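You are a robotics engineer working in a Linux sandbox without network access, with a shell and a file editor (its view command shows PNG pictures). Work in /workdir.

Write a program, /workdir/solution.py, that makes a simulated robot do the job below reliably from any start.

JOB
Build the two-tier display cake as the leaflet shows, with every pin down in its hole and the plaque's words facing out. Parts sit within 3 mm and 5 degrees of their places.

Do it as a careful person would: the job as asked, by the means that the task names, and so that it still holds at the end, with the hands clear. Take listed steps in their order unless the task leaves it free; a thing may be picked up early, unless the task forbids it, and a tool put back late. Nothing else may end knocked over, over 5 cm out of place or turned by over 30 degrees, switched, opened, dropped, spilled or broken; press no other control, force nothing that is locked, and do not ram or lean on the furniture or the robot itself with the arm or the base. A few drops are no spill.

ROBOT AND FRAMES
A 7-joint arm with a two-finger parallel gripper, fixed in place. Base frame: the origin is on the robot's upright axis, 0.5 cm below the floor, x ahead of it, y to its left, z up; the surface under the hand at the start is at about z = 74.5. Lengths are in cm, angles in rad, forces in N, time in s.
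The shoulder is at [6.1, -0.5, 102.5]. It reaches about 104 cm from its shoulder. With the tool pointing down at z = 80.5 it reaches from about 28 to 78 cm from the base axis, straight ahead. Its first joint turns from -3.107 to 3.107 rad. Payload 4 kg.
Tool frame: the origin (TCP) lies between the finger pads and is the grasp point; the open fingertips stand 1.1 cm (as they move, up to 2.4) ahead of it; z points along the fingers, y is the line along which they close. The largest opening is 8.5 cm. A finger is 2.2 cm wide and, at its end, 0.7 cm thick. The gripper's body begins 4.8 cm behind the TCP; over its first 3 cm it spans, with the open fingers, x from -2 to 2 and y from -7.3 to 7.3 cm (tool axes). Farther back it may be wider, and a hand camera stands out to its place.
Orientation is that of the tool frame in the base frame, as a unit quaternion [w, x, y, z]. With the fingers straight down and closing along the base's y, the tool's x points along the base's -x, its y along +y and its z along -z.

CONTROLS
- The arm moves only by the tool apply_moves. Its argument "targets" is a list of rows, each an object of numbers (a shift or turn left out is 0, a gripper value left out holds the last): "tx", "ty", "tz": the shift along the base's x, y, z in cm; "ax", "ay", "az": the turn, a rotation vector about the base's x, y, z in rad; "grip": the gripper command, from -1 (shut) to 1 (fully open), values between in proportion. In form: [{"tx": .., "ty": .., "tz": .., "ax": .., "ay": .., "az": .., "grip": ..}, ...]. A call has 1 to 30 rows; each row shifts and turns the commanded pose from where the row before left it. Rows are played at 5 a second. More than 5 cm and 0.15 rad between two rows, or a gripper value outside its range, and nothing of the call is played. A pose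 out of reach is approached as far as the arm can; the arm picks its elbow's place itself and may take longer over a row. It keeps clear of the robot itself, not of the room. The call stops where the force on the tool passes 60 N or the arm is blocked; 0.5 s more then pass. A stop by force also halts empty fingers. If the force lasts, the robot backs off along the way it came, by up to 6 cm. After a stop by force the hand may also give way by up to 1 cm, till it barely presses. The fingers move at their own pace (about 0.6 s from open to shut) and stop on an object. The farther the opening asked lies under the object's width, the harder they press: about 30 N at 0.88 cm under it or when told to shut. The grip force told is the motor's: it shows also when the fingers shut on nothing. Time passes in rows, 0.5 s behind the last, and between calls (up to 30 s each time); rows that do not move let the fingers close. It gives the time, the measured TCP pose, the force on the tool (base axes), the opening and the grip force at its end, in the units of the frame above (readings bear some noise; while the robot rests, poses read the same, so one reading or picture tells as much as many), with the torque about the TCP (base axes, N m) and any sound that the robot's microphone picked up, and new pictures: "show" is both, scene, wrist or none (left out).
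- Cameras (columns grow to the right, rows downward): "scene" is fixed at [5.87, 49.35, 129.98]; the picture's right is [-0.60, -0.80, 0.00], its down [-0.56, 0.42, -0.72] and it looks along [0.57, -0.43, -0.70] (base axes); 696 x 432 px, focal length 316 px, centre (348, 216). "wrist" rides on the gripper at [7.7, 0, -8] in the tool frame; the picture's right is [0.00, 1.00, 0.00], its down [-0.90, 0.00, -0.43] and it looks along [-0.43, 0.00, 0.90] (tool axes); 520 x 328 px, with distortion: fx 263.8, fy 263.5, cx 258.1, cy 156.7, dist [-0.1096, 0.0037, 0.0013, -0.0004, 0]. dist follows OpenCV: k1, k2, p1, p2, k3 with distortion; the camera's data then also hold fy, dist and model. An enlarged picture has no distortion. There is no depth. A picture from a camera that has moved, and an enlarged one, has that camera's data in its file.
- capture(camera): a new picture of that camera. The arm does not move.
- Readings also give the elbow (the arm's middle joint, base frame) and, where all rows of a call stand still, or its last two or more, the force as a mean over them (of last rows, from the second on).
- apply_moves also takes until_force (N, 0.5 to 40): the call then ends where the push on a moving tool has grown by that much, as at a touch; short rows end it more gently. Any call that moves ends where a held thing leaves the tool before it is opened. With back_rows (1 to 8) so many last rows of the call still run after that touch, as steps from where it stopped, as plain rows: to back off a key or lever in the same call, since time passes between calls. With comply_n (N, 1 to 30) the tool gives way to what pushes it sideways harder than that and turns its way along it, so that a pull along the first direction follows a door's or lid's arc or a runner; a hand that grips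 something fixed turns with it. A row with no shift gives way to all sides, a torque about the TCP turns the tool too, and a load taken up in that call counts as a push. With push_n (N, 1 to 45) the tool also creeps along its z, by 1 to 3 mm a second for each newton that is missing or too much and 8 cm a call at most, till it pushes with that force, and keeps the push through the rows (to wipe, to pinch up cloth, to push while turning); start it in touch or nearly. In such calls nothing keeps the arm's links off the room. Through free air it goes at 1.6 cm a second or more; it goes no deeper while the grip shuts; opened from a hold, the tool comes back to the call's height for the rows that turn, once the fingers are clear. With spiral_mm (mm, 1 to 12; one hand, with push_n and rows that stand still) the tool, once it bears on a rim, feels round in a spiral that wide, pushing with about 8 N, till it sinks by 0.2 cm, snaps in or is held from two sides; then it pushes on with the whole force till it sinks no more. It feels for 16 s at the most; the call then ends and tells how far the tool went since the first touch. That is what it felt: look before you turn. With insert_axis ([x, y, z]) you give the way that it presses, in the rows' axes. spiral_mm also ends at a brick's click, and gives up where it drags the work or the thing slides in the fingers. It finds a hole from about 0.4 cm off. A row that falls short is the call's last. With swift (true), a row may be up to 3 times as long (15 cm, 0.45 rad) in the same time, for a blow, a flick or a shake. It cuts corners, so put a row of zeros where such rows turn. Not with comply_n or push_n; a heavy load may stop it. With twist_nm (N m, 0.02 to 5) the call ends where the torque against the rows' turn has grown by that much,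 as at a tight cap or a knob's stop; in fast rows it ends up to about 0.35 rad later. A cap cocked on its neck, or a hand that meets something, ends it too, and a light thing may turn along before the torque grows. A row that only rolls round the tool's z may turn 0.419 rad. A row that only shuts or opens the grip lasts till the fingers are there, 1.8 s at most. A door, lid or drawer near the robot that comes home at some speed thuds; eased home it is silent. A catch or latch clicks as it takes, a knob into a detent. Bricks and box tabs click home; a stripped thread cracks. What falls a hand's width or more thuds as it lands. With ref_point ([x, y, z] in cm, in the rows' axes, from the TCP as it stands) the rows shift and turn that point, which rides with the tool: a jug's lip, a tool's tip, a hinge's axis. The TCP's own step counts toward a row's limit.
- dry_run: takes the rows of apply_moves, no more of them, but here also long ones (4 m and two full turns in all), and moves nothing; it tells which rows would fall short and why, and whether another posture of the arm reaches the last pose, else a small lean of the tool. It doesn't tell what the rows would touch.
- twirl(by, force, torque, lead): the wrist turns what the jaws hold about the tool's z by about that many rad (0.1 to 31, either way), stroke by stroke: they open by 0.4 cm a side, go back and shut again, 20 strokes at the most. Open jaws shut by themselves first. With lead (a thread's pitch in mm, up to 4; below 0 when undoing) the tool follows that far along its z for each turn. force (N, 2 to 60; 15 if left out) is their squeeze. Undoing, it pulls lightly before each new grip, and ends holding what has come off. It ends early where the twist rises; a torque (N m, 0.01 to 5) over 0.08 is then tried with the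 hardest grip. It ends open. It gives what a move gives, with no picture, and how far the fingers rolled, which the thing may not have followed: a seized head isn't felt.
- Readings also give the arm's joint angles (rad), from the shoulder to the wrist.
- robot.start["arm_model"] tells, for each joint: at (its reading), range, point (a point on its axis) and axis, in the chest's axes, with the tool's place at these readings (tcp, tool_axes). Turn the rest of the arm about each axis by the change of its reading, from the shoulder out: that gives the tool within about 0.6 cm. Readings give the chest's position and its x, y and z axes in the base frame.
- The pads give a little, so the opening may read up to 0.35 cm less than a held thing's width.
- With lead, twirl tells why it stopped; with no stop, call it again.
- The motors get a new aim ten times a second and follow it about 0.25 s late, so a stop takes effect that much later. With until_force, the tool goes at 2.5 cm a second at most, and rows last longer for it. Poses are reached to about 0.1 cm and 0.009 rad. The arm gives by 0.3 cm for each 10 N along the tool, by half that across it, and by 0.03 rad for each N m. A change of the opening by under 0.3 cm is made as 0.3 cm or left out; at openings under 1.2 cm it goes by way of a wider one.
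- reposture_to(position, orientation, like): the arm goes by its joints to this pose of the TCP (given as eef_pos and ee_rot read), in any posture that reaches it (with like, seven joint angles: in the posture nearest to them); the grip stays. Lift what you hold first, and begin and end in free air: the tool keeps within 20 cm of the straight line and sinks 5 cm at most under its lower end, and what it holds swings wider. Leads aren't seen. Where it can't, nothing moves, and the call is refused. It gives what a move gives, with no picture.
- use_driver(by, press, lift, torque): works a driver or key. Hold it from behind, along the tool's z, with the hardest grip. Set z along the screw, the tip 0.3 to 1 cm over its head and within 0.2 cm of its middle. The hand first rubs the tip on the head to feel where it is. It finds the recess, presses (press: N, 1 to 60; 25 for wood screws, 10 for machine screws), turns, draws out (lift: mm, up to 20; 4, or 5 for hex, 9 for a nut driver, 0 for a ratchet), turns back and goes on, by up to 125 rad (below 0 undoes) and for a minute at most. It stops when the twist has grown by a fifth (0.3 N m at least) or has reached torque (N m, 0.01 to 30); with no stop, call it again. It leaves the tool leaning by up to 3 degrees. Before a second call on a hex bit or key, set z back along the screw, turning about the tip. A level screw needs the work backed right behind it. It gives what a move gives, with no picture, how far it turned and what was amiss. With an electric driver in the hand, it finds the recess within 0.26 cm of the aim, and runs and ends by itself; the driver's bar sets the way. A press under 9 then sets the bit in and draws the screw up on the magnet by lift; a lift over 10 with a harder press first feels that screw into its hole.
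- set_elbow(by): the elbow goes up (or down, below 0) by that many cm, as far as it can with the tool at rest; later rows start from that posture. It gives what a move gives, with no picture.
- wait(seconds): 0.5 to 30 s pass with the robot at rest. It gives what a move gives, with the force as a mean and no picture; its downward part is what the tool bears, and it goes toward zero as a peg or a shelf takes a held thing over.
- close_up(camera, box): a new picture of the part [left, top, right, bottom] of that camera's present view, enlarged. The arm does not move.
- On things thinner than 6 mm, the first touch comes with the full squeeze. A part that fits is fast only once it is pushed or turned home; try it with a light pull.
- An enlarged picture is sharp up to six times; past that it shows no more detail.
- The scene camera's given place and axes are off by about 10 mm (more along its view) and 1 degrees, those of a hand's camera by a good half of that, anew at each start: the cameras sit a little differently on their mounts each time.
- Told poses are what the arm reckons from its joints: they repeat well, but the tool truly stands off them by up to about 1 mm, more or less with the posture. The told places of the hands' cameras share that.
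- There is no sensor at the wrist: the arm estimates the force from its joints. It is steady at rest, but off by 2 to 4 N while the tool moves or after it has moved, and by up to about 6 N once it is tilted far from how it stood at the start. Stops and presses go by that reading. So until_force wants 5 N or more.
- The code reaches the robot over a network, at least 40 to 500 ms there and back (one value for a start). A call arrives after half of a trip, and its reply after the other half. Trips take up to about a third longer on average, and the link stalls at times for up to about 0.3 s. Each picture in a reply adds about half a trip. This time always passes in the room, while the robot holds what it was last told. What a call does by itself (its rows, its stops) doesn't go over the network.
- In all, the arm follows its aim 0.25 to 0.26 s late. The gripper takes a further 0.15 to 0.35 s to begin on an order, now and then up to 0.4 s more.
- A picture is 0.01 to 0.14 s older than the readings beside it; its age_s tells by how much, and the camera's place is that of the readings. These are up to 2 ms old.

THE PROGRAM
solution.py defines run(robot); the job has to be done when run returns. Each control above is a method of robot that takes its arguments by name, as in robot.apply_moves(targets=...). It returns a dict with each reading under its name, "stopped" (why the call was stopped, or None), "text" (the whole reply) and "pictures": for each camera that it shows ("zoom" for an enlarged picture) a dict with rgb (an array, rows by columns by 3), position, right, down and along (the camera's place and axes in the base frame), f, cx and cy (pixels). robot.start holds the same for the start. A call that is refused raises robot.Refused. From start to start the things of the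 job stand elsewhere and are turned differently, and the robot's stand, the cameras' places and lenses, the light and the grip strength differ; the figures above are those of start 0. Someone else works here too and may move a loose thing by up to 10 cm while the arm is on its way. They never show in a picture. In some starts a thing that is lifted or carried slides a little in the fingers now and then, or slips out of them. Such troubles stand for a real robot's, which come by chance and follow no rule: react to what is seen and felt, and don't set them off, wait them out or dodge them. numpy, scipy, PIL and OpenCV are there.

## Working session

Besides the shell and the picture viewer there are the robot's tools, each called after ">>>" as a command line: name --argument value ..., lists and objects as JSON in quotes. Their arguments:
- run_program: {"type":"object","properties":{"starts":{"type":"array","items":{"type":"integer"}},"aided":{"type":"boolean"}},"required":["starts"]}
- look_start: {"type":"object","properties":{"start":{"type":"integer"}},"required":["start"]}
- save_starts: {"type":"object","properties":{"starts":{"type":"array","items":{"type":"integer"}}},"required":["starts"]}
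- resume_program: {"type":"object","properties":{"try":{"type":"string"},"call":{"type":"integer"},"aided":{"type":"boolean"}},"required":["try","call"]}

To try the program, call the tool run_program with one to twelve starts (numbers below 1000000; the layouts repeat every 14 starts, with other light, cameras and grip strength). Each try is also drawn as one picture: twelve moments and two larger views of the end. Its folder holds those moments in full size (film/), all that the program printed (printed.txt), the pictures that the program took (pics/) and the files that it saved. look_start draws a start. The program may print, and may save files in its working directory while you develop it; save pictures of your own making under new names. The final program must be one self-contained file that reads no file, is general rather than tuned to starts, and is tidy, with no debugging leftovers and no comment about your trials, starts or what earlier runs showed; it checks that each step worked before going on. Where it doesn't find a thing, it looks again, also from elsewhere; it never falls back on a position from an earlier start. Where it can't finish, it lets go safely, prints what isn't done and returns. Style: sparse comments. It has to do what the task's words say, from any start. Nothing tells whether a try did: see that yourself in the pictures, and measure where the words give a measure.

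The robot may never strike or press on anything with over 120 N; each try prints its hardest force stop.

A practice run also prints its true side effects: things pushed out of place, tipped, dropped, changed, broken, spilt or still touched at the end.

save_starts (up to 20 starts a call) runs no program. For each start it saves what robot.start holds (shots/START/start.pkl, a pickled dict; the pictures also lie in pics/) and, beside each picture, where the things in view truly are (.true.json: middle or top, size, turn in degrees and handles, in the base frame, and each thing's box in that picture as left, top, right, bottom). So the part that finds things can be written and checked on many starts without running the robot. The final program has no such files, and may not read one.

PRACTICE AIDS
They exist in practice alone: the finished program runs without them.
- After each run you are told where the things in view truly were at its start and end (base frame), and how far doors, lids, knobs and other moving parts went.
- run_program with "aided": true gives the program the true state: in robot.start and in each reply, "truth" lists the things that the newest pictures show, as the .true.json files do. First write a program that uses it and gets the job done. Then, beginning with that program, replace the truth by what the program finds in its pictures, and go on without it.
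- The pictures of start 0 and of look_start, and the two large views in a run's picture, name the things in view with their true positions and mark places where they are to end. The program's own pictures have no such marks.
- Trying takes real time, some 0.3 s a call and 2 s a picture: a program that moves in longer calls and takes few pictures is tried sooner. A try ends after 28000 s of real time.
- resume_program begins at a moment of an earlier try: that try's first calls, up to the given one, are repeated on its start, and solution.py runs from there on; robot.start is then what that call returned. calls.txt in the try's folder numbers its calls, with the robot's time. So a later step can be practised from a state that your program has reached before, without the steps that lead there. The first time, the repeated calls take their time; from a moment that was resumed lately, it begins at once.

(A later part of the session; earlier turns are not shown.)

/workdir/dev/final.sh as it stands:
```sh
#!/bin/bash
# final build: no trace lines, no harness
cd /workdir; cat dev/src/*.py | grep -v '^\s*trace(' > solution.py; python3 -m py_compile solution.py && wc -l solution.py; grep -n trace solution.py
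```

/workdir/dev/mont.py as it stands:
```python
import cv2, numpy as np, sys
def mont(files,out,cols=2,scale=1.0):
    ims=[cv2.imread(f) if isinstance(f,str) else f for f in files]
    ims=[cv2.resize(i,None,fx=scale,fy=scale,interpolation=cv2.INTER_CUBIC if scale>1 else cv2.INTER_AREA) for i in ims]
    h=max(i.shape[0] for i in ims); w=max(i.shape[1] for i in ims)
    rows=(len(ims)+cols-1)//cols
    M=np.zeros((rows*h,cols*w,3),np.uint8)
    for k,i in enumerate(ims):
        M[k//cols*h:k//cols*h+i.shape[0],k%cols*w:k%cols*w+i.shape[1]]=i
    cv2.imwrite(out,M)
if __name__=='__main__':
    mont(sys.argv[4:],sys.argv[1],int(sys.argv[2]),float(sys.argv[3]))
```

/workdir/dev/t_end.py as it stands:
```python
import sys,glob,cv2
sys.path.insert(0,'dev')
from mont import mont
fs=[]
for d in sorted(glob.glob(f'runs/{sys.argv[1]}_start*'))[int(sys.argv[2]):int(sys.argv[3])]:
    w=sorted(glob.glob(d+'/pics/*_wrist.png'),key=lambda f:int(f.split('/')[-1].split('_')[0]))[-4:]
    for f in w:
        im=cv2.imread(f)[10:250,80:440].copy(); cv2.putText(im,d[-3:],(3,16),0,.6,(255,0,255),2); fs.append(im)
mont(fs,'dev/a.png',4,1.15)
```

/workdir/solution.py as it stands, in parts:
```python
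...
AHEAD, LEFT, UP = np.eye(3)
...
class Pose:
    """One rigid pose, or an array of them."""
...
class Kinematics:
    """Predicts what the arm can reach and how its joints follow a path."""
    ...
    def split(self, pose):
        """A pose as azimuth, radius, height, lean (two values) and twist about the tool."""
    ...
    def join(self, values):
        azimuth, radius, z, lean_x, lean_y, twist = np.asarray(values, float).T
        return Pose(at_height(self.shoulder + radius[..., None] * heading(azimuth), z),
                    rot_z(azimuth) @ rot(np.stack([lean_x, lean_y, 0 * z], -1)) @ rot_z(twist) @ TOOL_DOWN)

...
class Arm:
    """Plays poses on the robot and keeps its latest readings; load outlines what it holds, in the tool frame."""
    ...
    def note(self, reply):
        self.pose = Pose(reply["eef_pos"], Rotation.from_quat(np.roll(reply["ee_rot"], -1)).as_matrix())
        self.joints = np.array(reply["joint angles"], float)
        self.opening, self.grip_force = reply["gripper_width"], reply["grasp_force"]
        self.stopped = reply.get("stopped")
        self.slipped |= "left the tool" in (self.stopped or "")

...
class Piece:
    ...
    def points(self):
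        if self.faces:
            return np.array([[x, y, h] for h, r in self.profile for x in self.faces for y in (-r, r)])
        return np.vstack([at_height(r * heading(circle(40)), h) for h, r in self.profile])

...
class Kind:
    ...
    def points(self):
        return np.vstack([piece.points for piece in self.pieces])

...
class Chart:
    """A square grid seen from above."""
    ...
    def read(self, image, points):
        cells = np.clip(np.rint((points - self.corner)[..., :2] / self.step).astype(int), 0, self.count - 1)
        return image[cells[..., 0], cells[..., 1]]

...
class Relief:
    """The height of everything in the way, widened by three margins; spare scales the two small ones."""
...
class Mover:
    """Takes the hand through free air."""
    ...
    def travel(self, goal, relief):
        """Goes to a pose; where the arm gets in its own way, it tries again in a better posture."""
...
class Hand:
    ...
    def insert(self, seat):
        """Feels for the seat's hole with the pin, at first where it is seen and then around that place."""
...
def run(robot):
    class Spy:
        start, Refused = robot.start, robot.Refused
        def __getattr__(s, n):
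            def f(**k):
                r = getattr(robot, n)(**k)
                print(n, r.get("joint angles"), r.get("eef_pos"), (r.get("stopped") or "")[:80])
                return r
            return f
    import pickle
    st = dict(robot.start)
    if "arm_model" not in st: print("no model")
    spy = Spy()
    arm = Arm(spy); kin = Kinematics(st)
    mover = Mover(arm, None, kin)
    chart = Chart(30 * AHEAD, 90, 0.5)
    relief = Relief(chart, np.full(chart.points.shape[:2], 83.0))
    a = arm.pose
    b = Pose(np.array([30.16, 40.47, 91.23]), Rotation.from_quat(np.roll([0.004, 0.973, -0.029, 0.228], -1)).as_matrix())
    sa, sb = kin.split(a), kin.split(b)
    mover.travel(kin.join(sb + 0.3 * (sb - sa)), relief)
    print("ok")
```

>>> resume_program --try "047_start138" --call 55

```text
start 138: the program ran to its end; ended at 116 s after 1 calls; force stops 0; side effects: none; picture: runs/051_start138/film.png
truly, at the start (base frame, cm): large display cake middle [42.6, 42.2, 77.5], turned -53.0 degrees; wax strawberry middle [19.9, 77.2, 74.9], turned -79.0 degrees; green melon ball middle [38.1, 75.1, 74.6], turned -43.0 degrees; orange melon ball middle [36.8, 55.4, 74.6], turned -164.0 degrees; wax strawberry middle [20.4, 45.5, 74.9], turned 97.0 degrees; green melon ball middle [16.4, 46.3, 75.1], turned 28.0 degrees; orange melon ball middle [0.6, 58.9, 74.6], turned -160.0 degrees; wax strawberry middle [43.5, 72.1, 74.9], turned -34.0 degrees; green melon ball middle [28.4, 41.3, 75.3], turned -61.0 degrees; orange melon ball middle [31.4, 71.2, 74.6], turned 154.0 degrees; cake pillar middle [16.5, 44.3, 76.7], turned -21.0 degrees; cake pillar middle [54.5, 24.7, 76.7], turned -60.0 degrees; cake pillar middle [42.3, 23.2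, 76.7], turned -100.0 degrees; small display cake middle [67.1, 45.4, 78.5], turned -123.0 degrees; birthday candle middle [51.0, -2.0, 78.1], turned 124.0 degrees; birthday candle middle [44.7, 15.9, 78.1], turned 124.0 degrees
truly, at the end (base frame, cm): large display cake middle [42.6, 42.2, 77.5], turned -53.0 degrees; wax strawberry middle [19.9, 77.2, 74.9], turned -79.0 degrees; green melon ball middle [38.1, 75.1, 74.6], turned -43.0 degrees; orange melon ball middle [36.8, 55.4, 74.6], turned -164.0 degrees; wax strawberry middle [20.4, 45.5, 74.9], turned 97.0 degrees; green melon ball middle [16.4, 46.3, 75.1], turned 28.0 degrees; orange melon ball middle [0.6, 58.9, 74.6], turned -160.0 degrees; wax strawberry middle [43.5, 72.1, 74.9], turned -34.0 degrees; green melon ball middle [28.4, 41.3, 75.3], turned -61.0 degrees; orange melon ball middle [31.4, 71.2, 74.6], turned 154.0 degrees; cake pillar middle [16.5, 44.3, 76.7], turned -21.0 degrees; cake pillar middle [54.5, 24.7, 76.7], turned -60.0 degrees; cake pillar middle [42.3, 23.2, 76.7], turned -100.0 degrees; small display cake middle [67.1, 45.4, 78.5], turned -123.0 degrees; birthday candle middle [51.0, -2.0, 78.1], turned 124.0 degrees; birthday candle middle [44.7, 15.9, 78.1], turned 124.0 degrees
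apply_moves [1.705, 0.356, 0.468, 2.087, 0.518, 0.597, -1.665] [28.12, 35.68, 91.2] 
ok
```

View /workdir/dev/a.png

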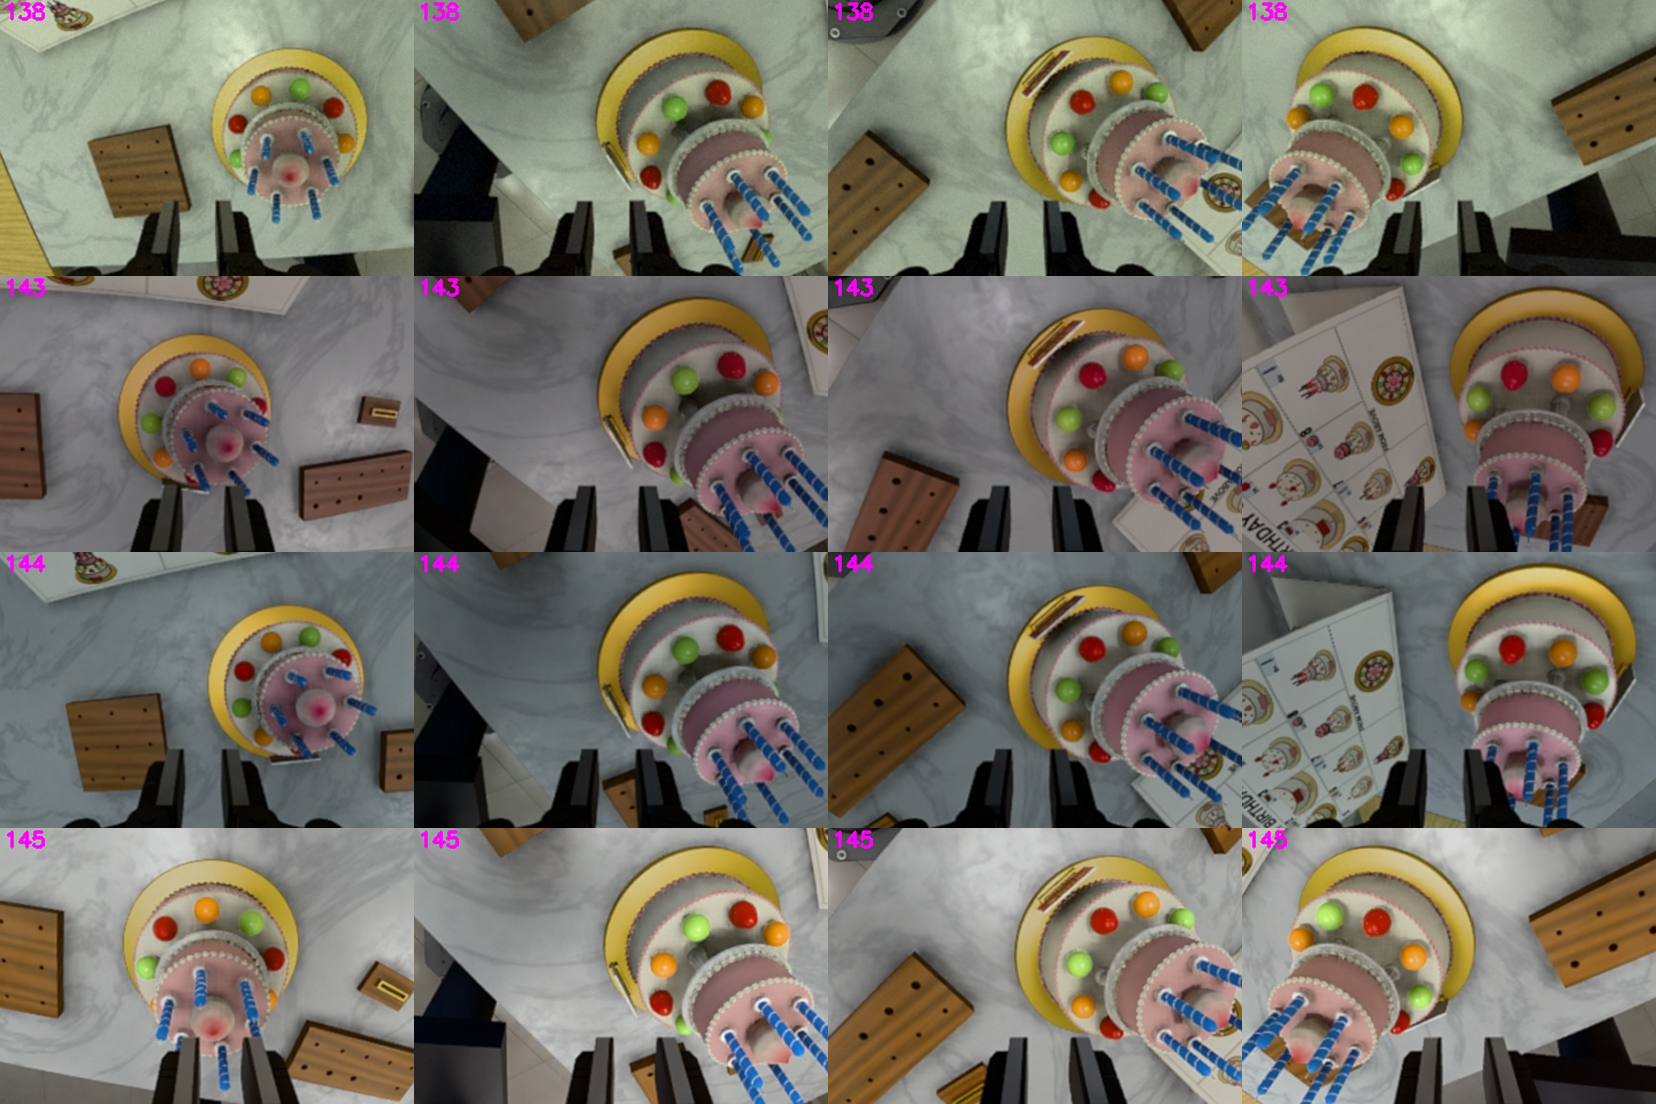

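```bash
cd /workdir && python3 - <<'E'
s=open('solution.py').read()
s=s.replace("""    mover.travel(kin.join(sb + 0.3 * (sb - sa)), relief)
    print("ok")
""","""    for k, dz in ((0.6, 0), (0.9, 0), (1.2, 3)):
        try:
            arm.note(spy.set_elbow(by=-2))
            mover.travel(kin.join(sb + k * (sb - sa) + [0, 0, dz, 0, 0, 0]), relief)
            print("ok", k)
            mover.travel(a, relief)
        except Setback as e:
            print(k, e)
""")
open('solution.py','w').write(s)
E
python3 dev/t_end.py 050 4 8
```

```text
(no output)
```

>>> resume_program --try "047_start138" --call 55

```text
start 138: the program ran to its end; ended at 145 s after 14 calls; force stops 0; side effects: none; picture: runs/052_start138/film.png
truly, at the start (base frame, cm): large display cake middle [42.6, 42.2, 77.5], turned -53.0 degrees; wax strawberry middle [19.9, 77.2, 74.9], turned -79.0 degrees; green melon ball middle [38.1, 75.1, 74.6], turned -43.0 degrees; orange melon ball middle [36.8, 55.4, 74.6], turned -164.0 degrees; wax strawberry middle [20.4, 45.5, 74.9], turned 97.0 degrees; green melon ball middle [16.4, 46.3, 75.1], turned 28.0 degrees; orange melon ball middle [0.6, 58.9, 74.6], turned -160.0 degrees; wax strawberry middle [43.5, 72.1, 74.9], turned -34.0 degrees; green melon ball middle [28.4, 41.3, 75.3], turned -61.0 degrees; orange melon ball middle [31.4, 71.2, 74.6], turned 154.0 degrees; cake pillar middle [16.5, 44.3, 76.7], turned -21.0 degrees; cake pillar middle [54.5, 24.7, 76.7], turned -60.0 degrees; cake pillar middle [42.3, 23.2, 76.7], turned -100.0 degrees; small display cake middle [67.1, 45.4, 78.5], turned -123.0 degrees; birthday candle middle [51.0, -2.0, 78.1], turned 124.0 degrees; birthday candle middle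 [44.7, 15.9, 78.1], turned 124.0 degrees
truly, at the end (base frame, cm): large display cake middle [42.6, 42.2, 77.5], turned -53.0 degrees; wax strawberry middle [19.9, 77.2, 74.9], turned -79.0 degrees; green melon ball middle [38.1, 75.1, 74.6], turned -43.0 degrees; orange melon ball middle [36.8, 55.4, 74.6], turned -164.0 degrees; wax strawberry middle [20.4, 45.5, 74.9], turned 97.0 degrees; green melon ball middle [16.4, 46.3, 75.1], turned 28.0 degrees; orange melon ball middle [0.6, 58.9, 74.6], turned -160.0 degrees; wax strawberry middle [43.5, 72.1, 74.9], turned -34.0 degrees; green melon ball middle [28.4, 41.3, 75.3], turned -61.0 degrees; orange melon ball middle [31.4, 71.2, 74.6], turned 154.0 degrees; cake pillar middle [16.5, 44.3, 76.7], turned -21.0 degrees; cake pillar middle [54.5, 24.7, 76.7], turned -60.0 degrees; cake pillar middle [42.3, 23.2, 76.7], turned -100.0 degrees; small display cake middle [67.1, 45.4, 78.5], turned -123.0 degrees; birthday candle middle [51.0, -2.0, 78.1], turned 124.0 degrees; birthday candle middle [44.7, 15.9, 78.1], turned 124.0 degrees
set_elbow [1.508, 1.082, 0.71, 0.73, -0.126, 1.515, -1.421] [36.16, 56.8, 91.19] 
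set_elbow [1.433, 1.049, 0.442, 0.721, 0.101, 1.513, -1.518] [36.19, 56.79, 91.21] 
apply_moves [1.761, 0.227, 0.447, 2.297, 0.768, 0.518, -1.885] [25.8, 31.08, 91.25] 
ok 0.6
apply_moves [1.398, 1.045, 0.323, 0.709, 0.208, 1.529, -1.564] [36.23, 56.78, 91.26] 
set_elbow [1.506, 1.08, 0.695, 0.73, -0.106, 1.513, -1.429] [36.21, 56.75, 91.22] 
set_elbow [1.421, 1.044, 0.393, 0.723, 0.15, 1.513, -1.539] [36.22, 56.75, 91.23] 
apply_moves [1.625, 0.101, 0.175, 2.489, 1.072, 0.543, -2.21] [23.39, 26.41, 91.23] 
ok 0.9
apply_moves [1.342, 1.035, 0.143, 0.709, 0.349, 1.538, -1.625] [36.2, 56.86, 91.2] 
set_elbow [1.484, 1.068, 0.621, 0.726, -0.049, 1.51, -1.457] [36.21, 56.82, 91.19] 
set_elbow [1.356, 1.035, 0.185, 0.714, 0.316, 1.531, -1.611] [36.21, 56.83, 91.21] 
apply_moves [1.082, 0.565, 0.01, 0.927, -0.009, 1.648, -1.401] [31.35, 47.66, 109.57] 
reposture_to [0.967, 0.571, -0.003, 0.918, -0.002, 1.653, -0.709] [36.39, 44.69, 109.47] 
apply_moves [0.674, -0.161, -0.75, 2.529, 0.808, 0.538, -1.84] [21.54, 22.67, 94.85] 
apply_moves [0.84, 0.017, -0.339, 2.082, 0.361, 0.784, -1.14] [26.75, 30.45, 99.99] 
1.2 the arm stopped on its way (out of reach)
```

View /workdir/dev/a.png

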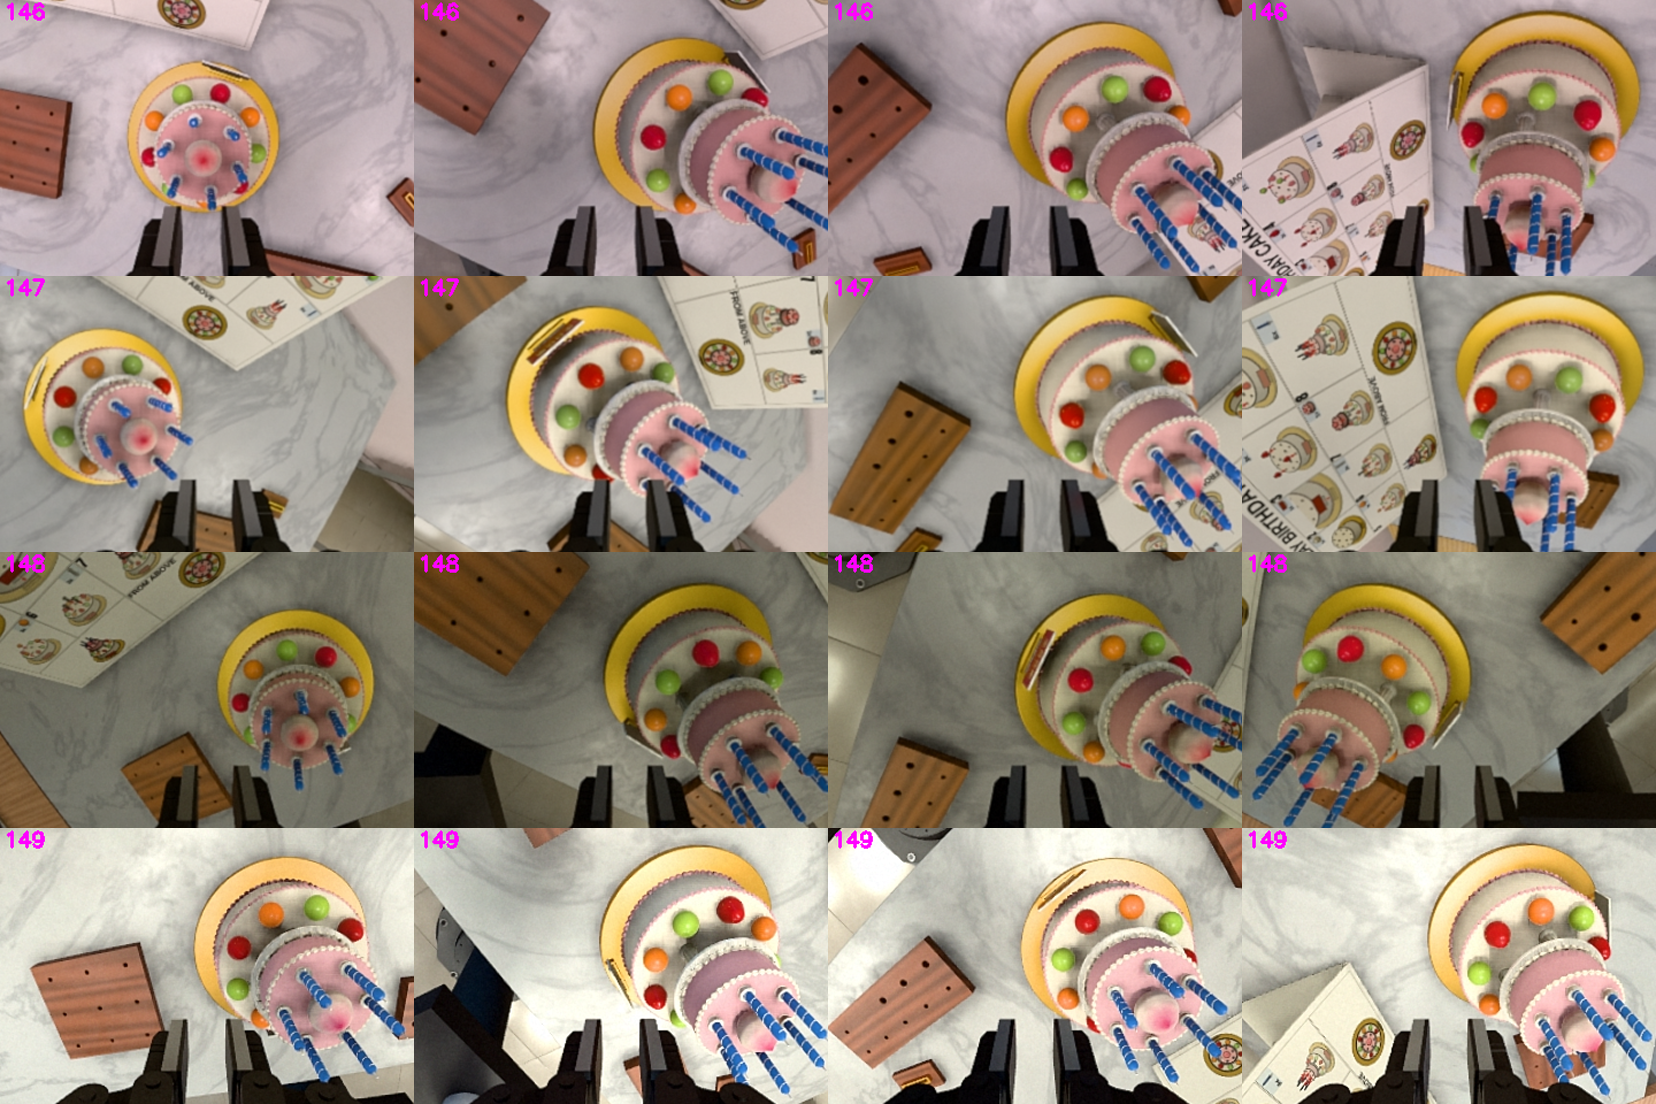

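```bash
cd /workdir && cp dev/final_050.py solution.py && cat >> solution.py <<'E'

def run(robot):
    left = [2]
    class Spy:
        start, Refused = robot.start, robot.Refused
        def __getattr__(s, n):
            def f(**k):
                fake = n == "apply_moves" and len(k["targets"]) > 4 and left[0] > 0
                if fake:
                    left[0] -= 1; k["targets"] = k["targets"][:4]
                r = dict(getattr(robot, n)(**k))
                if fake: r["stopped"] = "stopped in row 4: the arm was blocked (arm near the robot's body); x"
                print(n, r.get("joint angles"), r.get("eef_pos"), (r.get("stopped") or "")[:30])
                return r
            return f
    spy = Spy()
    arm = Arm(spy); kin = Kinematics(robot.start)
    mover = Mover(arm, None, kin)
    chart = Chart(30 * AHEAD, 90, 0.5)
    relief = Relief(chart, np.full(chart.points.shape[:2], 83.0))
    b = Pose(np.array([30.16, 40.47, 91.23]), Rotation.from_quat(np.roll([0.004, 0.973, -0.029, 0.228], -1)).as_matrix())
    sa, sb = kin.split(arm.pose), kin.split(b)
    mover.travel(kin.join(sb + 0.5 * (sb - sa)), relief)
    print("ok")
E
```

```text
(no output)
```

>>> resume_program --try "047_start138" --call 55

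```text
start 138: the program ran to its end; ended at 131 s after 9 calls; force stops 0; side effects: none; picture: runs/053_start138/film.png
truly, at the start (base frame, cm): large display cake middle [42.6, 42.2, 77.5], turned -53.0 degrees; wax strawberry middle [19.9, 77.2, 74.9], turned -79.0 degrees; green melon ball middle [38.1, 75.1, 74.6], turned -43.0 degrees; orange melon ball middle [36.8, 55.4, 74.6], turned -164.0 degrees; wax strawberry middle [20.4, 45.5, 74.9], turned 97.0 degrees; green melon ball middle [16.4, 46.3, 75.1], turned 28.0 degrees; orange melon ball middle [0.6, 58.9, 74.6], turned -160.0 degrees; wax strawberry middle [43.5, 72.1, 74.9], turned -34.0 degrees; green melon ball middle [28.4, 41.3, 75.3], turned -61.0 degrees; orange melon ball middle [31.4, 71.2, 74.6], turned 154.0 degrees; cake pillar middle [16.5, 44.3, 76.7], turned -21.0 degrees; cake pillar middle [54.5, 24.7, 76.7], turned -60.0 degrees; cake pillar middle [42.3, 23.2, 76.7], turned -100.0 degrees; small display cake middle [67.1, 45.4, 78.5], turned -123.0 degrees; birthday candle middle [51.0, -2.0, 78.1], turned 124.0 degrees; birthday candle middle [44.7, 15.9, 78.1], turned 124.0 degrees
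truly, at the end (base frame, cm): large display cake middle [42.6, 42.2, 77.5], turned -53.0 degrees; wax strawberry middle [19.9, 77.2, 74.9], turned -79.0 degrees; green melon ball middle [38.1, 75.1, 74.6], turned -43.0 degrees; orange melon ball middle [36.8, 55.4, 74.6], turned -164.0 degrees; wax strawberry middle [20.4, 45.5, 74.9], turned 97.0 degrees; green melon ball middle [16.4, 46.3, 75.1], turned 28.0 degrees; orange melon ball middle [0.6, 58.9, 74.6], turned -160.0 degrees; wax strawberry middle [43.5, 72.1, 74.9], turned -34.0 degrees; green melon ball middle [28.4, 41.3, 75.3], turned -61.0 degrees; orange melon ball middle [31.4, 71.2, 74.6], turned 154.0 degrees; cake pillar middle [16.5, 44.3, 76.7], turned -21.0 degrees; cake pillar middle [54.5, 24.7, 76.7], turned -60.0 degrees; cake pillar middle [42.3, 23.2, 76.7], turned -100.0 degrees; small display cake middle [67.1, 45.4, 78.5], turned -123.0 degrees; birthday candle middle [51.0, -2.0, 78.1], turned 124.0 degrees; birthday candle middle [44.7, 15.9, 78.1], turned 124.0 degrees
apply_moves [1.606, 0.553, 0.438, 1.73, 0.3, 0.826, -1.532] [31.11, 42.7, 91.17] stopped in row 4: the arm was 
apply_moves [1.475, 0.895, 0.41, 1.044, 0.155, 1.302, -1.515] [35.09, 53.31, 91.26] 
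set_elbow [1.401, 0.878, 0.237, 1.044, 0.293, 1.314, -1.595] [35.07, 53.29, 91.28] 
apply_moves [1.52, 0.447, 0.269, 1.894, 0.504, 0.749, -1.689] [29.81, 39.41, 91.24] stopped in row 4: the arm was 
apply_moves [1.426, 0.747, 0.237, 1.307, 0.325, 1.14, -1.602] [33.69, 49.63, 91.24] 
set_elbow [1.426, 0.747, 0.237, 1.307, 0.325, 1.141, -1.602] [33.7, 49.65, 91.26] 
apply_moves [1.098, 0.569, 0.077, 0.922, -0.04, 1.651, -1.248] [32.3, 47.29, 109.47] 
reposture_to [1.016, 0.569, 0.021, 0.923, -0.01, 1.649, -0.927] [34.79, 45.75, 109.44] 
apply_moves [1.503, 0.255, 0.169, 2.218, 0.782, 0.599, -1.911] [26.69, 32.51, 91.37] 
ok
```

```bash
cd /workdir && dev/final.sh; cmp solution.py dev/final_050.py && echo same
```

```text
2347 solution.py
same
```

>>> run_program --starts '[150,151,152,153,154,155,156,157]'

```text
start 150: the program ran to its end; ended at 1514 s after 772 calls; force stops 0; side effects: none; picture: runs/054_start150/film.png
truly, at the start (base frame, cm): large display cake middle [64.1, 20.8, 77.4], turned -98.0 degrees; wax strawberry middle [38.4, 22.9, 74.8], turned 169.0 degrees; green melon ball middle [55.0, 36.2, 74.5], turned -15.0 degrees; orange melon ball middle [69.9, 41.8, 75.3], turned -5.0 degrees; wax strawberry middle [43.0, 44.5, 74.8], turned -180.0 degrees; green melon ball middle [52.2, 64.4, 75.3], turned 45.0 degrees; orange melon ball middle [44.9, 33.5, 74.5], turned -64.0 degrees; wax strawberry middle [46.7, 21.0, 74.8], turned 163.0 degrees; green melon ball middle [77.5, 52.0, 74.7], turned -84.0 degrees; orange melon ball middle [57.1, 34.9, 75.2], turned -13.0 degrees; cake pillar middle [42.8, 18.5, 76.6], turned -113.0 degrees; cake pillar middle [51.4, -28.9, 76.6], turned 35.0 degrees; cake pillar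 middle [47.4, 7.4, 76.6], turned -44.0 degrees; small display cake middle [68.0, -3.2, 78.4], turned 114.0 degrees; birthday candle middle [44.1, -16.4, 78.0], turned 86.0 degrees; birthday candle middle [49.9, 1.7, 78.0], turned 86.0 degrees
truly, at the end (base frame, cm): large display cake middle [64.1, 20.8, 77.4], turned -98.0 degrees; wax strawberry middle [66.8, 14.2, 82.1], turned 8.0 degrees; green melon ball middle [63.8, 27.9, 81.8], turned 22.0 degrees; wax strawberry middle [68.5, 26.4, 82.1], turned -55.0 degrees; green melon ball middle [58.2, 17.0, 81.8], turned 99.0 degrees; orange melon ball middle [59.3, 26.1, 81.8], turned -136.0 degrees; wax strawberry middle [57.0, 21.8, 82.1], turned 73.0 degrees; green melon ball middle [70.4, 17.5, 81.8], turned 42.0 degrees; orange melon ball middle [62.0, 14.0, 81.8], turned -130.0 degrees; cake pillar middle [61.9, 18.0, 83.0], turned 104.0 degrees; cake pillar middle [62.8, 24.2, 83.0], turned -153.0 degrees; cake pillar middle [67.7, 20.3, 83.0], turned -127.0 degrees; small display cake middle [64.1, 20.8, 90.1], turned 142.0 degrees; birthday candle middle [67.0, 18.6, 93.4], turned -26.0 degrees; birthday candle middle [61.2, 23.1, 93.4], turned -40.0 degrees; birthday candle middle [64.6, 24.5, 93.4], turned 19.0 degrees
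The cake is built.

start 151: the program ran to its end; ended at 1556 s after 703 calls; force stops 0; side effects: none; picture: runs/054_start151/film.png
truly, at the start (base frame, cm): large display cake middle [48.8, 34.9, 77.4], turned 14.0 degrees; wax strawberry middle [37.5, 70.3, 74.8], turned 179.0 degrees; green melon ball middle [64.2, 52.2, 74.5], turned -126.0 degrees; orange melon ball middle [51.0, 65.2, 74.5], turned 44.0 degrees; wax strawberry middle [34.0, 44.7, 74.8], turned 152.0 degrees; green melon ball middle [62.0, 65.1, 75.3], turned -143.0 degrees; orange melon ball middle [46.2, 48.4, 75.0], turned 38.0 degrees; wax strawberry middle [29.8, 59.7, 74.8], turned -78.0 degrees; green melon ball middle [32.8, 34.9, 74.5], turned 148.0 degrees; orange melon ball middle [27.9, 57.4, 75.1], turned -46.0 degrees; cake pillar middle [56.5, -7.8, 76.6], turned 111.0 degrees; cake pillar middle [63.7, -9.0, 76.6], turned 125.0 degrees; cake pillar middle [34.3, 19.6, 76.6], turned -154.0 degrees; small display cake middle [61.6, 14.5, 78.4], turned -24.0 degrees; birthday candle middle [43.2, -5.7, 78.0], turned 103.0 degrees; birthday candle middle [43.5, 13.3, 78.0], turned 103.0 degrees
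truly, at the end (base frame, cm): large display cake middle [48.8, 34.9, 77.4], turned 14.0 degrees; wax strawberry middle [50.5, 28.0, 82.1], turned 44.0 degrees; green melon ball middle [42.3, 32.0, 81.8], turned -121.0 degrees; orange melon ball middle [44.9, 40.8, 81.8], turned 45.0 degrees; wax strawberry middle [54.0, 39.8, 82.1], turned 42.0 degrees; wax strawberry middle [42.0, 36.9, 82.1], turned -92.0 degrees; green melon ball middle [49.6, 42.0, 81.8], turned -161.0 degrees; orange melon ball middle [45.7, 28.5, 81.8], turned 103.0 degrees; cake pillar middle [48.0, 38.4, 83.0], turned -174.0 degrees; cake pillar middle [46.3, 32.5, 83.0], turned -161.0 degrees; small display cake middle [48.9, 34.9, 90.1], turned 134.0 degrees; birthday candle middle [51.4, 32.3, 93.4], turned 147.0 degrees; birthday candle middle [52.5, 35.8, 93.4], turned -107.0 degrees; birthday candle middle [46.3, 37.6, 93.4], turned 27.0 degrees; birthday candle middle [47.8, 31.4, 93.4], turned -78.0 degrees; birthday candle middle [45.3, 34.1, 93.4], turned -153.0 degrees
The cake is built.

start 152: the program ran to its end; ended at 1251 s after 674 calls; force stops 0; side effects: none; picture: runs/054_start152/film.png
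truly, at the start (base frame, cm): large display cake middle [42.6, 42.2, 77.4], turned -53.0 degrees; wax strawberry middle [19.9, 77.2, 74.8], turned -79.0 degrees; green melon ball middle [38.1, 75.1, 74.5], turned -43.0 degrees; orange melon ball middle [36.8, 55.4, 74.5], turned -164.0 degrees; wax strawberry middle [20.4, 45.5, 74.8], turned 97.0 degrees; green melon ball middle [16.4, 46.3, 75.1], turned 28.0 degrees; orange melon ball middle [0.6, 58.9, 74.5], turned -160.0 degrees; wax strawberry middle [43.6, 72.0, 74.9], turned -34.0 degrees; green melon ball middle [28.4, 41.3, 75.3], turned -61.0 degrees; orange melon ball middle [31.4, 71.2, 74.5], turned 154.0 degrees; cake pillar middle [16.5, 44.3, 76.6], turned -21.0 degrees; cake pillar middle [54.5, 24.7, 76.6], turned -60.0 degrees; cake pillar middle [42.3, 23.2, 76.6], turned -100.0 degrees; small display cake middle [67.1, 45.4, 78.4], turned -123.0 degrees; birthday candle middle [51.0, -2.0, 78.0], turned 124.0 degrees; birthday candle middle [44.7, 15.8, 78.0], turned 124.0 degrees
truly, at the end (base frame, cm): large display cake middle [42.6, 42.2, 77.4], turned -53.0 degrees; wax strawberry middle [41.8, 49.2, 82.2], turned -39.0 degrees; green melon ball middle [49.4, 44.3, 81.9], turned 84.0 degrees; orange melon ball middle [35.5, 42.6, 81.9], turned -88.0 degrees; wax strawberry middle [37.0, 37.9, 82.2], turned -66.0 degrees; green melon ball middle [37.4, 47.0, 81.9], turned -68.0 degrees; orange melon ball middle [46.4, 48.2, 81.9], turned -68.0 degrees; wax strawberry middle [49.2, 39.4, 82.2], turned -121.0 degrees; green melon ball middle [41.0, 35.2, 81.9], turned -131.0 degrees; orange melon ball middle [45.8, 35.9, 81.9], turned -110.0 degrees; cake pillar middle [43.1,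 38.6, 83.0], turned -164.0 degrees; cake pillar middle [45.5, 44.4, 83.0], turned -63.0 degrees; small display cake middle [42.7, 42.2, 90.1], turned -53.0 degrees; birthday candle middle [39.1, 41.8, 93.4], turned 56.0 degrees; birthday candle middle [40.5, 45.2, 93.4], turned -19.0 degrees; birthday candle middle [46.3, 42.7, 93.4], turned -154.0 degrees
The cake is built.

start 153: the program ran to its end; ended at 1374 s after 694 calls; force stops 0; side effects: none; picture: runs/054_start153/film.png
truly, at the start (base frame, cm): large display cake middle [52.9, 21.7, 77.5], turned -78.0 degrees; wax strawberry middle [32.9, 56.6, 75.0], turned -107.0 degrees; green melon ball middle [30.8, 59.6, 75.1], turned 10.0 degrees; orange melon ball middle [60.1, 38.8, 75.4], turned 73.0 degrees; wax strawberry middle [35.5, 43.1, 75.0], turned 89.0 degrees; green melon ball middle [34.7, 66.0, 74.6], turned 156.0 degrees; orange melon ball middle [49.4, 35.1, 75.1], turned -177.0 degrees; wax strawberry middle [30.8, 24.4, 74.9], turned 21.0 degrees; green melon ball middle [69.8, 43.3, 74.6], turned -174.0 degrees; orange melon ball middle [28.9, 44.9, 74.6], turned 57.0 degrees; cake pillar middle [37.5, 9.2, 76.7], turned -93.0 degrees; cake pillar middle [42.2, -30.5, 76.7], turned 9.0 degrees; cake pillar middle [36.4, -1.5, 76.7], turned 61.0 degrees; small display cake middle [64.3, -1.2, 78.5], turned -163.0 degrees; birthday candle middle [49.4, -16.7, 78.1], turned 112.0 degrees; birthday candle middle [46.7, 2.1, 78.1], turned 112.0 degrees
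truly, at the end (base frame, cm): large display cake middle [52.9, 21.7, 77.5], turned -78.0 degrees; wax strawberry middle [57.6, 16.4, 82.3], turned 3.0 degrees; green melon ball middle [50.3, 28.3, 81.9], turned -33.0 degrees; orange melon ball middle [46.7, 25.0, 81.9], turned -107.0 degrees; wax strawberry middle [55.1, 28.4, 82.3], turned 147.0 degrees; green melon ball middle [48.6, 16.1, 81.9], turned -73.0 degrees; orange melon ball middle [53.2, 14.6, 81.9], turned -99.0 degrees; wax strawberry middle [46.0, 20.2, 82.3], turned -39.0 degrees; green melon ball middle [59.9, 20.7, 81.9], turned 177.0 degrees; orange melon ball middle [58.9, 25.4, 81.9], turned -138.0 degrees; cake pillar middle [56.5, 22.5, 83.1], turned 98.0 degrees; cake pillar middle [50.6, 24.4, 83.1], turned 155.0 degrees; cake pillar middle [51.8, 18.3, 83.1], turned -168.0 degrees; small display cake middle [53.0, 21.7, 90.2], turned 41.0 degrees; birthday candle middle [53.8, 18.1, 93.5], turned -176.0 degrees; birthday candle middle [52.3, 25.3, 93.5], turned 154.0 degrees
The cake is built.

start 154: the program ran to its end; ended at 1623 s after 747 calls; force stops 0; side effects: none; picture: runs/054_start154/film.png
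truly, at the start (base frame, cm): large display cake middle [52.3, 22.5, 78.8], turned -81.0 degrees; wax strawberry middle [48.2, 36.3, 76.2], turned 117.0 degrees; green melon ball middle [33.0, 44.6, 76.5], turned -68.0 degrees; orange melon ball middle [33.9, 56.9, 76.1], turned -174.0 degrees; wax strawberry middle [54.6, 56.0, 76.2], turned 171.0 degrees; green melon ball middle [67.1, 45.4, 76.5], turned -117.0 degrees; orange melon ball middle [60.1, 46.1, 75.9], turned 134.0 degrees; wax strawberry middle [36.9, 24.9, 76.3], turned 91.0 degrees; green melon ball middle [48.4, 39.4, 76.7], turned -111.0 degrees; orange melon ball middle [26.6, 41.1, 75.9], turned 93.0 degrees; cake pillar middle [54.4, -26.7, 78.0], turned -32.0 degrees; cake pillar middle [55.3, -7.2, 78.0], turned -52.0 degrees; cake pillar middle [37.6, 16.7, 78.0], turned -59.0 degrees; small display cake middle [66.4, 1.1, 79.8], turned -143.0 degrees; birthday candle middle [41.1, -17.7, 79.4], turned 98.0 degrees; birthday candle middle [43.2, 1.2, 79.4], turned 98.0 degrees
truly, at the end (base frame, cm): large display cake middle [52.3, 22.5, 78.8], turned -81.0 degrees; wax strawberry middle [56.7, 17.0, 83.6], turned 37.0 degrees; green melon ball middle [47.5, 17.2, 83.2], turned -151.0 degrees; orange melon ball middle [52.1, 15.4, 83.2], turned 105.0 degrees; wax strawberry middle [45.3, 21.5, 83.6], turned 55.0 degrees; green melon ball middle [59.2, 21.2, 83.2], turned -4.0 degrees; orange melon ball middle [46.2, 26.2, 83.2], turned 159.0 degrees; wax strawberry middle [54.8, 29.1, 83.6], turned 118.0 degrees; green melon ball middle [50.0, 29.3, 83.2], turned 24.0 degrees; orange melon ball middle [58.5, 25.9, 83.2], turned -125.0 degrees; cake pillar middle [50.0, 25.4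, 84.4], turned 66.0 degrees; cake pillar middle [55.9, 23.1, 84.4], turned 106.0 degrees; cake pillar middle [51.0, 19.2, 84.4], turned 69.0 degrees; small display cake middle [52.3, 22.6, 91.5], turned -82.0 degrees; birthday candle middle [52.8, 18.9, 94.8], turned 136.0 degrees; birthday candle middle [55.7, 21.2, 94.8], turned -179.0 degrees
The cake is built.

start 155: the program ran to its end; ended at 1671 s after 850 calls; force stops 0; side effects: none; picture: runs/054_start155/film.png
truly, at the start (base frame, cm): large display cake middle [45.1, -36.4, 78.3], turned -126.0 degrees; wax strawberry middle [49.8, 5.4, 75.7], turned -42.0 degrees; green melon ball middle [70.4, 0.2, 75.9], turned -31.0 degrees; orange melon ball middle [59.0, -32.4, 75.4], turned 113.0 degrees; wax strawberry middle [81.8, -12.3, 75.7], turned -89.0 degrees; green melon ball middle [48.1, -6.4, 75.4], turned 58.0 degrees; orange melon ball middle [20.5, -33.1, 75.4], turned 179.0 degrees; wax strawberry middle [49.7, -21.1, 75.7], turned 17.0 degrees; green melon ball middle [41.8, 0.7, 76.2], turned 49.0 degrees; orange melon ball middle [69.5, -6.9, 76.2], turned -173.0 degrees; cake pillar middle [7.9, -63.8, 75.4], turned 122.0 degrees; cake pillar middle [15.2, -73.9, 77.5], turned 106.0 degrees; cake pillar middle [8.5, -67.3, 77.5], turned 60.0 degrees; small display cake middle [47.1, -65.8, 79.3], turned -98.0 degrees; birthday candle middle [10.7, -57.8, 78.9], turned 50.0 degrees; birthday candle middle [26.1, -46.8, 78.9], turned 50.0 degrees
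truly, at the end (base frame, cm): large display cake middle [45.1, -36.4, 78.3], turned -126.0 degrees; wax strawberry middle [39.3, -32.3, 83.0], turned -147.0 degrees; green melon ball middle [49.1, -42.3, 82.7], turned -83.0 degrees; orange melon ball middle [40.0, -41.4, 82.7], turned 170.0 degrees; wax strawberry middle [44.3, -43.5, 83.0], turned 91.0 degrees; green melon ball middle [38.0, -37.0, 82.7], turned 83.0 degrees; orange melon ball middle [51.9, -38.4, 82.7], turned 166.0 degrees; wax strawberry middle [51.5, -33.6, 83.0], turned -153.0 degrees; green melon ball middle [48.2, -30.0, 82.7], turned -93.0 degrees; orange melon ball middle [43.3, -29.5, 82.7], turned -81.0 degrees; cake pillar middle [48.0, -38.5, 83.9], turned -149.0 degrees; cake pillar middle [45.4, -32.9, 83.9], turned 115.0 degrees; cake pillar middle [41.8, -37.9, 83.9], turned 131.0 degrees; small display cake middle [45.1, -36.4, 91.0], turned -126.0 degrees; birthday candle middle [41.4, -36.1, 94.3], turned 103.0 degrees; birthday candle middle [43.0, -39.4, 94.3], turned -76.0 degrees
The cake is built.

start 156: the program ran to its end; ended at 1365 s after 688 calls; force stops 0; side effects: none; picture: runs/054_start156/film.png
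truly, at the start (base frame, cm): large display cake middle [42.7, 46.9, 77.6], turned -71.0 degrees; wax strawberry middle [14.2, 47.8, 75.0], turned 175.0 degrees; green melon ball middle [21.1, 54.6, 76.4], turned -10.0 degrees; orange melon ball middle [10.2, 68.4, 74.7], turned 8.0 degrees; wax strawberry middle [7.2, 72.0, 75.0], turned 126.0 degrees; green melon ball middle [32.1, 75.4, 74.7], turned -124.0 degrees; orange melon ball middle [18.1, 75.9, 75.5], turned 123.0 degrees; wax strawberry middle [19.7, 73.3, 75.0], turned -132.0 degrees; green melon ball middle [26.9, 50.2, 74.7], turned 10.0 degrees; orange melon ball middle [37.1, 28.1, 74.7], turned -139.0 degrees; cake pillar middle [39.1, 7.4, 76.8], turned 86.0 degrees; cake pillar middle [72.6, 17.0, 76.8], turned 50.0 degrees; cake pillar middle [33.2, 17.6, 76.8], turned 24.0 degrees; small display cake middle [59.0, 28.1, 78.6], turned -71.0 degrees; birthday candle middle [48.7, 4.7, 78.2], turned 111.0 degrees; birthday candle middle [46.4, 23.5, 78.2], turned 111.0 degrees
truly, at the end (base frame, cm): large display cake middle [42.7, 46.9, 77.6], turned -71.0 degrees; wax strawberry middle [36.0, 44.5, 82.3], turned -66.0 degrees; green melon ball middle [39.1, 40.8, 82.0], turned 54.0 degrees; orange melon ball middle [43.8, 39.9, 82.0], turned 135.0 degrees; wax strawberry middle [44.0, 53.8, 82.3], turned -22.0 degrees; orange melon ball middle [36.0, 49.4, 82.0], turned 131.0 degrees; wax strawberry middle [48.1, 42.3, 82.3], turned -19.0 degrees; green melon ball middle [39.2, 53.1, 82.0], turned 61.0 degrees; orange melon ball middle [48.2, 51.4, 82.0], turned 65.0 degrees; cake pillar middle [39.9, 49.3, 83.2], turned -96.0 degrees; cake pillar middle [42.0, 43.4, 83.2], turned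 149.0 degrees; small display cake middle [42.7, 47.0, 90.3], turned -71.0 degrees; birthday candle middle [46.3, 46.3, 93.6], turned 10.0 degrees; birthday candle middle [39.0, 47.6, 93.6], turned -35.0 degrees; birthday candle middle [40.3, 44.1, 93.6], turned -107.0 degrees; birthday candle middle [41.4, 50.4, 93.6], turned -49.0 degrees
The cake is built.

start 157: the program ran to its end; ended at 1470 s after 665 calls; force stops 0; side effects: none; picture: runs/054_start157/film.png
truly, at the start (base frame, cm): large display cake middle [63.3, 17.7, 77.6], turned -87.0 degrees; wax strawberry middle [69.6, 56.8, 75.0], turned -2.0 degrees; green melon ball middle [64.4, 36.3, 75.5], turned 151.0 degrees; orange melon ball middle [65.5, 41.3, 74.7], turned -64.0 degrees; wax strawberry middle [40.2, 26.3, 75.1], turned 78.0 degrees; green melon ball middle [32.1, 49.3, 74.7], turned 152.0 degrees; orange melon ball middle [50.7, 22.5, 74.7], turned 119.0 degrees; wax strawberry middle [40.0, 4.4, 75.0], turned 54.0 degrees; green melon ball middle [28.7, 51.4, 74.9], turned -99.0 degrees; orange melon ball middle [66.9, 30.2, 75.2], turned -127.0 degrees; cake pillar middle [47.9, -0.9, 76.8], turned 17.0 degrees; cake pillar middle [45.3, -11.7, 76.8], turned 15.0 degrees; cake pillar middle [73.7, 0.8, 76.8], turned -157.0 degrees; small display cake middle [84.5, -0.2, 78.6], turned -87.0 degrees; birthday candle middle [59.9, -24.6, 78.2], turned 112.0 degrees; birthday candle middle [57.4, -5.8, 78.2], turned 112.0 degrees
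truly, at the end (base frame, cm): large display cake middle [63.3, 17.7, 77.6], turned -87.0 degrees; green melon ball middle [70.1, 15.6, 82.1], turned -57.0 degrees; orange melon ball middle [62.5, 10.7, 82.1], turned 133.0 degrees; wax strawberry middle [66.5, 24.1, 82.4], turned 25.0 degrees; green melon ball middle [58.1, 12.8, 82.1], turned -107.0 degrees; wax strawberry middle [56.2, 17.2, 82.4], turned -141.0 degrees; green melon ball middle [61.6, 24.6, 82.1], turned -72.0 degrees; orange melon ball middle [57.6, 22.0, 82.1], turned -8.0 degrees; cake pillar middle [61.3, 20.8, 83.2], turned 63.0 degrees; cake pillar middle [61.7, 14.5, 83.2], turned -177.0 degrees; cake pillar middle [66.9, 17.9, 83.2], turned 56.0 degrees; small display cake middle [63.3, 17.7, 90.3], turned -87.0 degrees; birthday candle middle [63.4, 14.0, 93.6], turned -171.0 degrees; birthday candle middle [66.6, 16.0, 93.6], turned 159.0 degrees; birthday candle middle [63.1, 21.4, 93.6], turned -79.0 degrees; birthday candle middle [60.0, 19.4, 93.6], turned -171.0 degrees
The cake is built.
```

```bash
cd /workdir; python3 - <<'E'
import glob,cv2,sys
sys.path.insert(0,'dev')
from mont import mont
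fs=[]
for d in sorted(glob.glob('runs/054_start*')):
    w=sorted(glob.glob(d+'/pics/*_wrist.png'),key=lambda f:int(f.split('/')[-1].split('_')[0]))[-4:]
    for f in w:
        im=cv2.imread(f)[10:250,80:440].copy(); cv2.putText(im,d[-3:],(3,16),0,.6,(255,0,255),2); fs.append(im)
mont(fs,'dev/a.png',4,0.95)
for d in sorted(glob.glob('runs/05[04]_start*')):
    L=[l.split() for l in open(d+'/calls.txt')]
    out=[];n=0;first=None
    for l in L:
        if l[3]=='capture':
            if n==0: first=l
            n+=1
        elif l[3]=='close_up':
            if n>=4: out.append((first[0],first[1],n))
            n=0
    if n>=4: out.append((first[0],first[1],n))
    print(d[-3:],out, [l for l in L if len(l)>4][:3])
E
```

```text
138 [('4', '10.9', 22), ('72', '139.9', 6), ('719', '1439.7', 4)] []
143 [('4', '12.0', 22), ('170', '336.9', 22), ('758', '1500.6', 4)] []
144 [('4', '13.0', 22), ('730', '1445.9', 4)] []
145 [('4', '10.7', 22), ('501', '977.0', 22), ('722', '1348.2', 4)] []
146 [('4', '12.5', 22), ('749', '1506.0', 4)] []
147 [('4', '11.4', 22), ('759', '1501.2', 4)] []
148 [('4', '12.8', 22), ('672', '1263.3', 4)] []
149 [('4', '10.1', 22), ('698', '1442.2', 4)] []
150 [('4', '13.3', 22), ('161', '331.9', 6), ('703', '1394.8', 26), ('765', '1496.6', 4)] []
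151 [('4', '13.1', 22), ('695', '1533.5', 4)] []
152 [('4', '12.3', 22), ('667', '1234.5', 4)] []
153 [('4', '12.8', 22), ('686', '1351.6', 4)] []
154 [('4', '12.7', 22), ('263', '582.1', 22), ('739', '1600.0', 4)] []
155 [('4', '13.0', 22), ('622', '1250.7', 22), ('842', '1646.7', 4)] []
156 [('4', '11.8', 22), ('681', '1348.7', 4)] []
157 [('4', '14.1', 22), ('658', '1447.8', 4)] []
```

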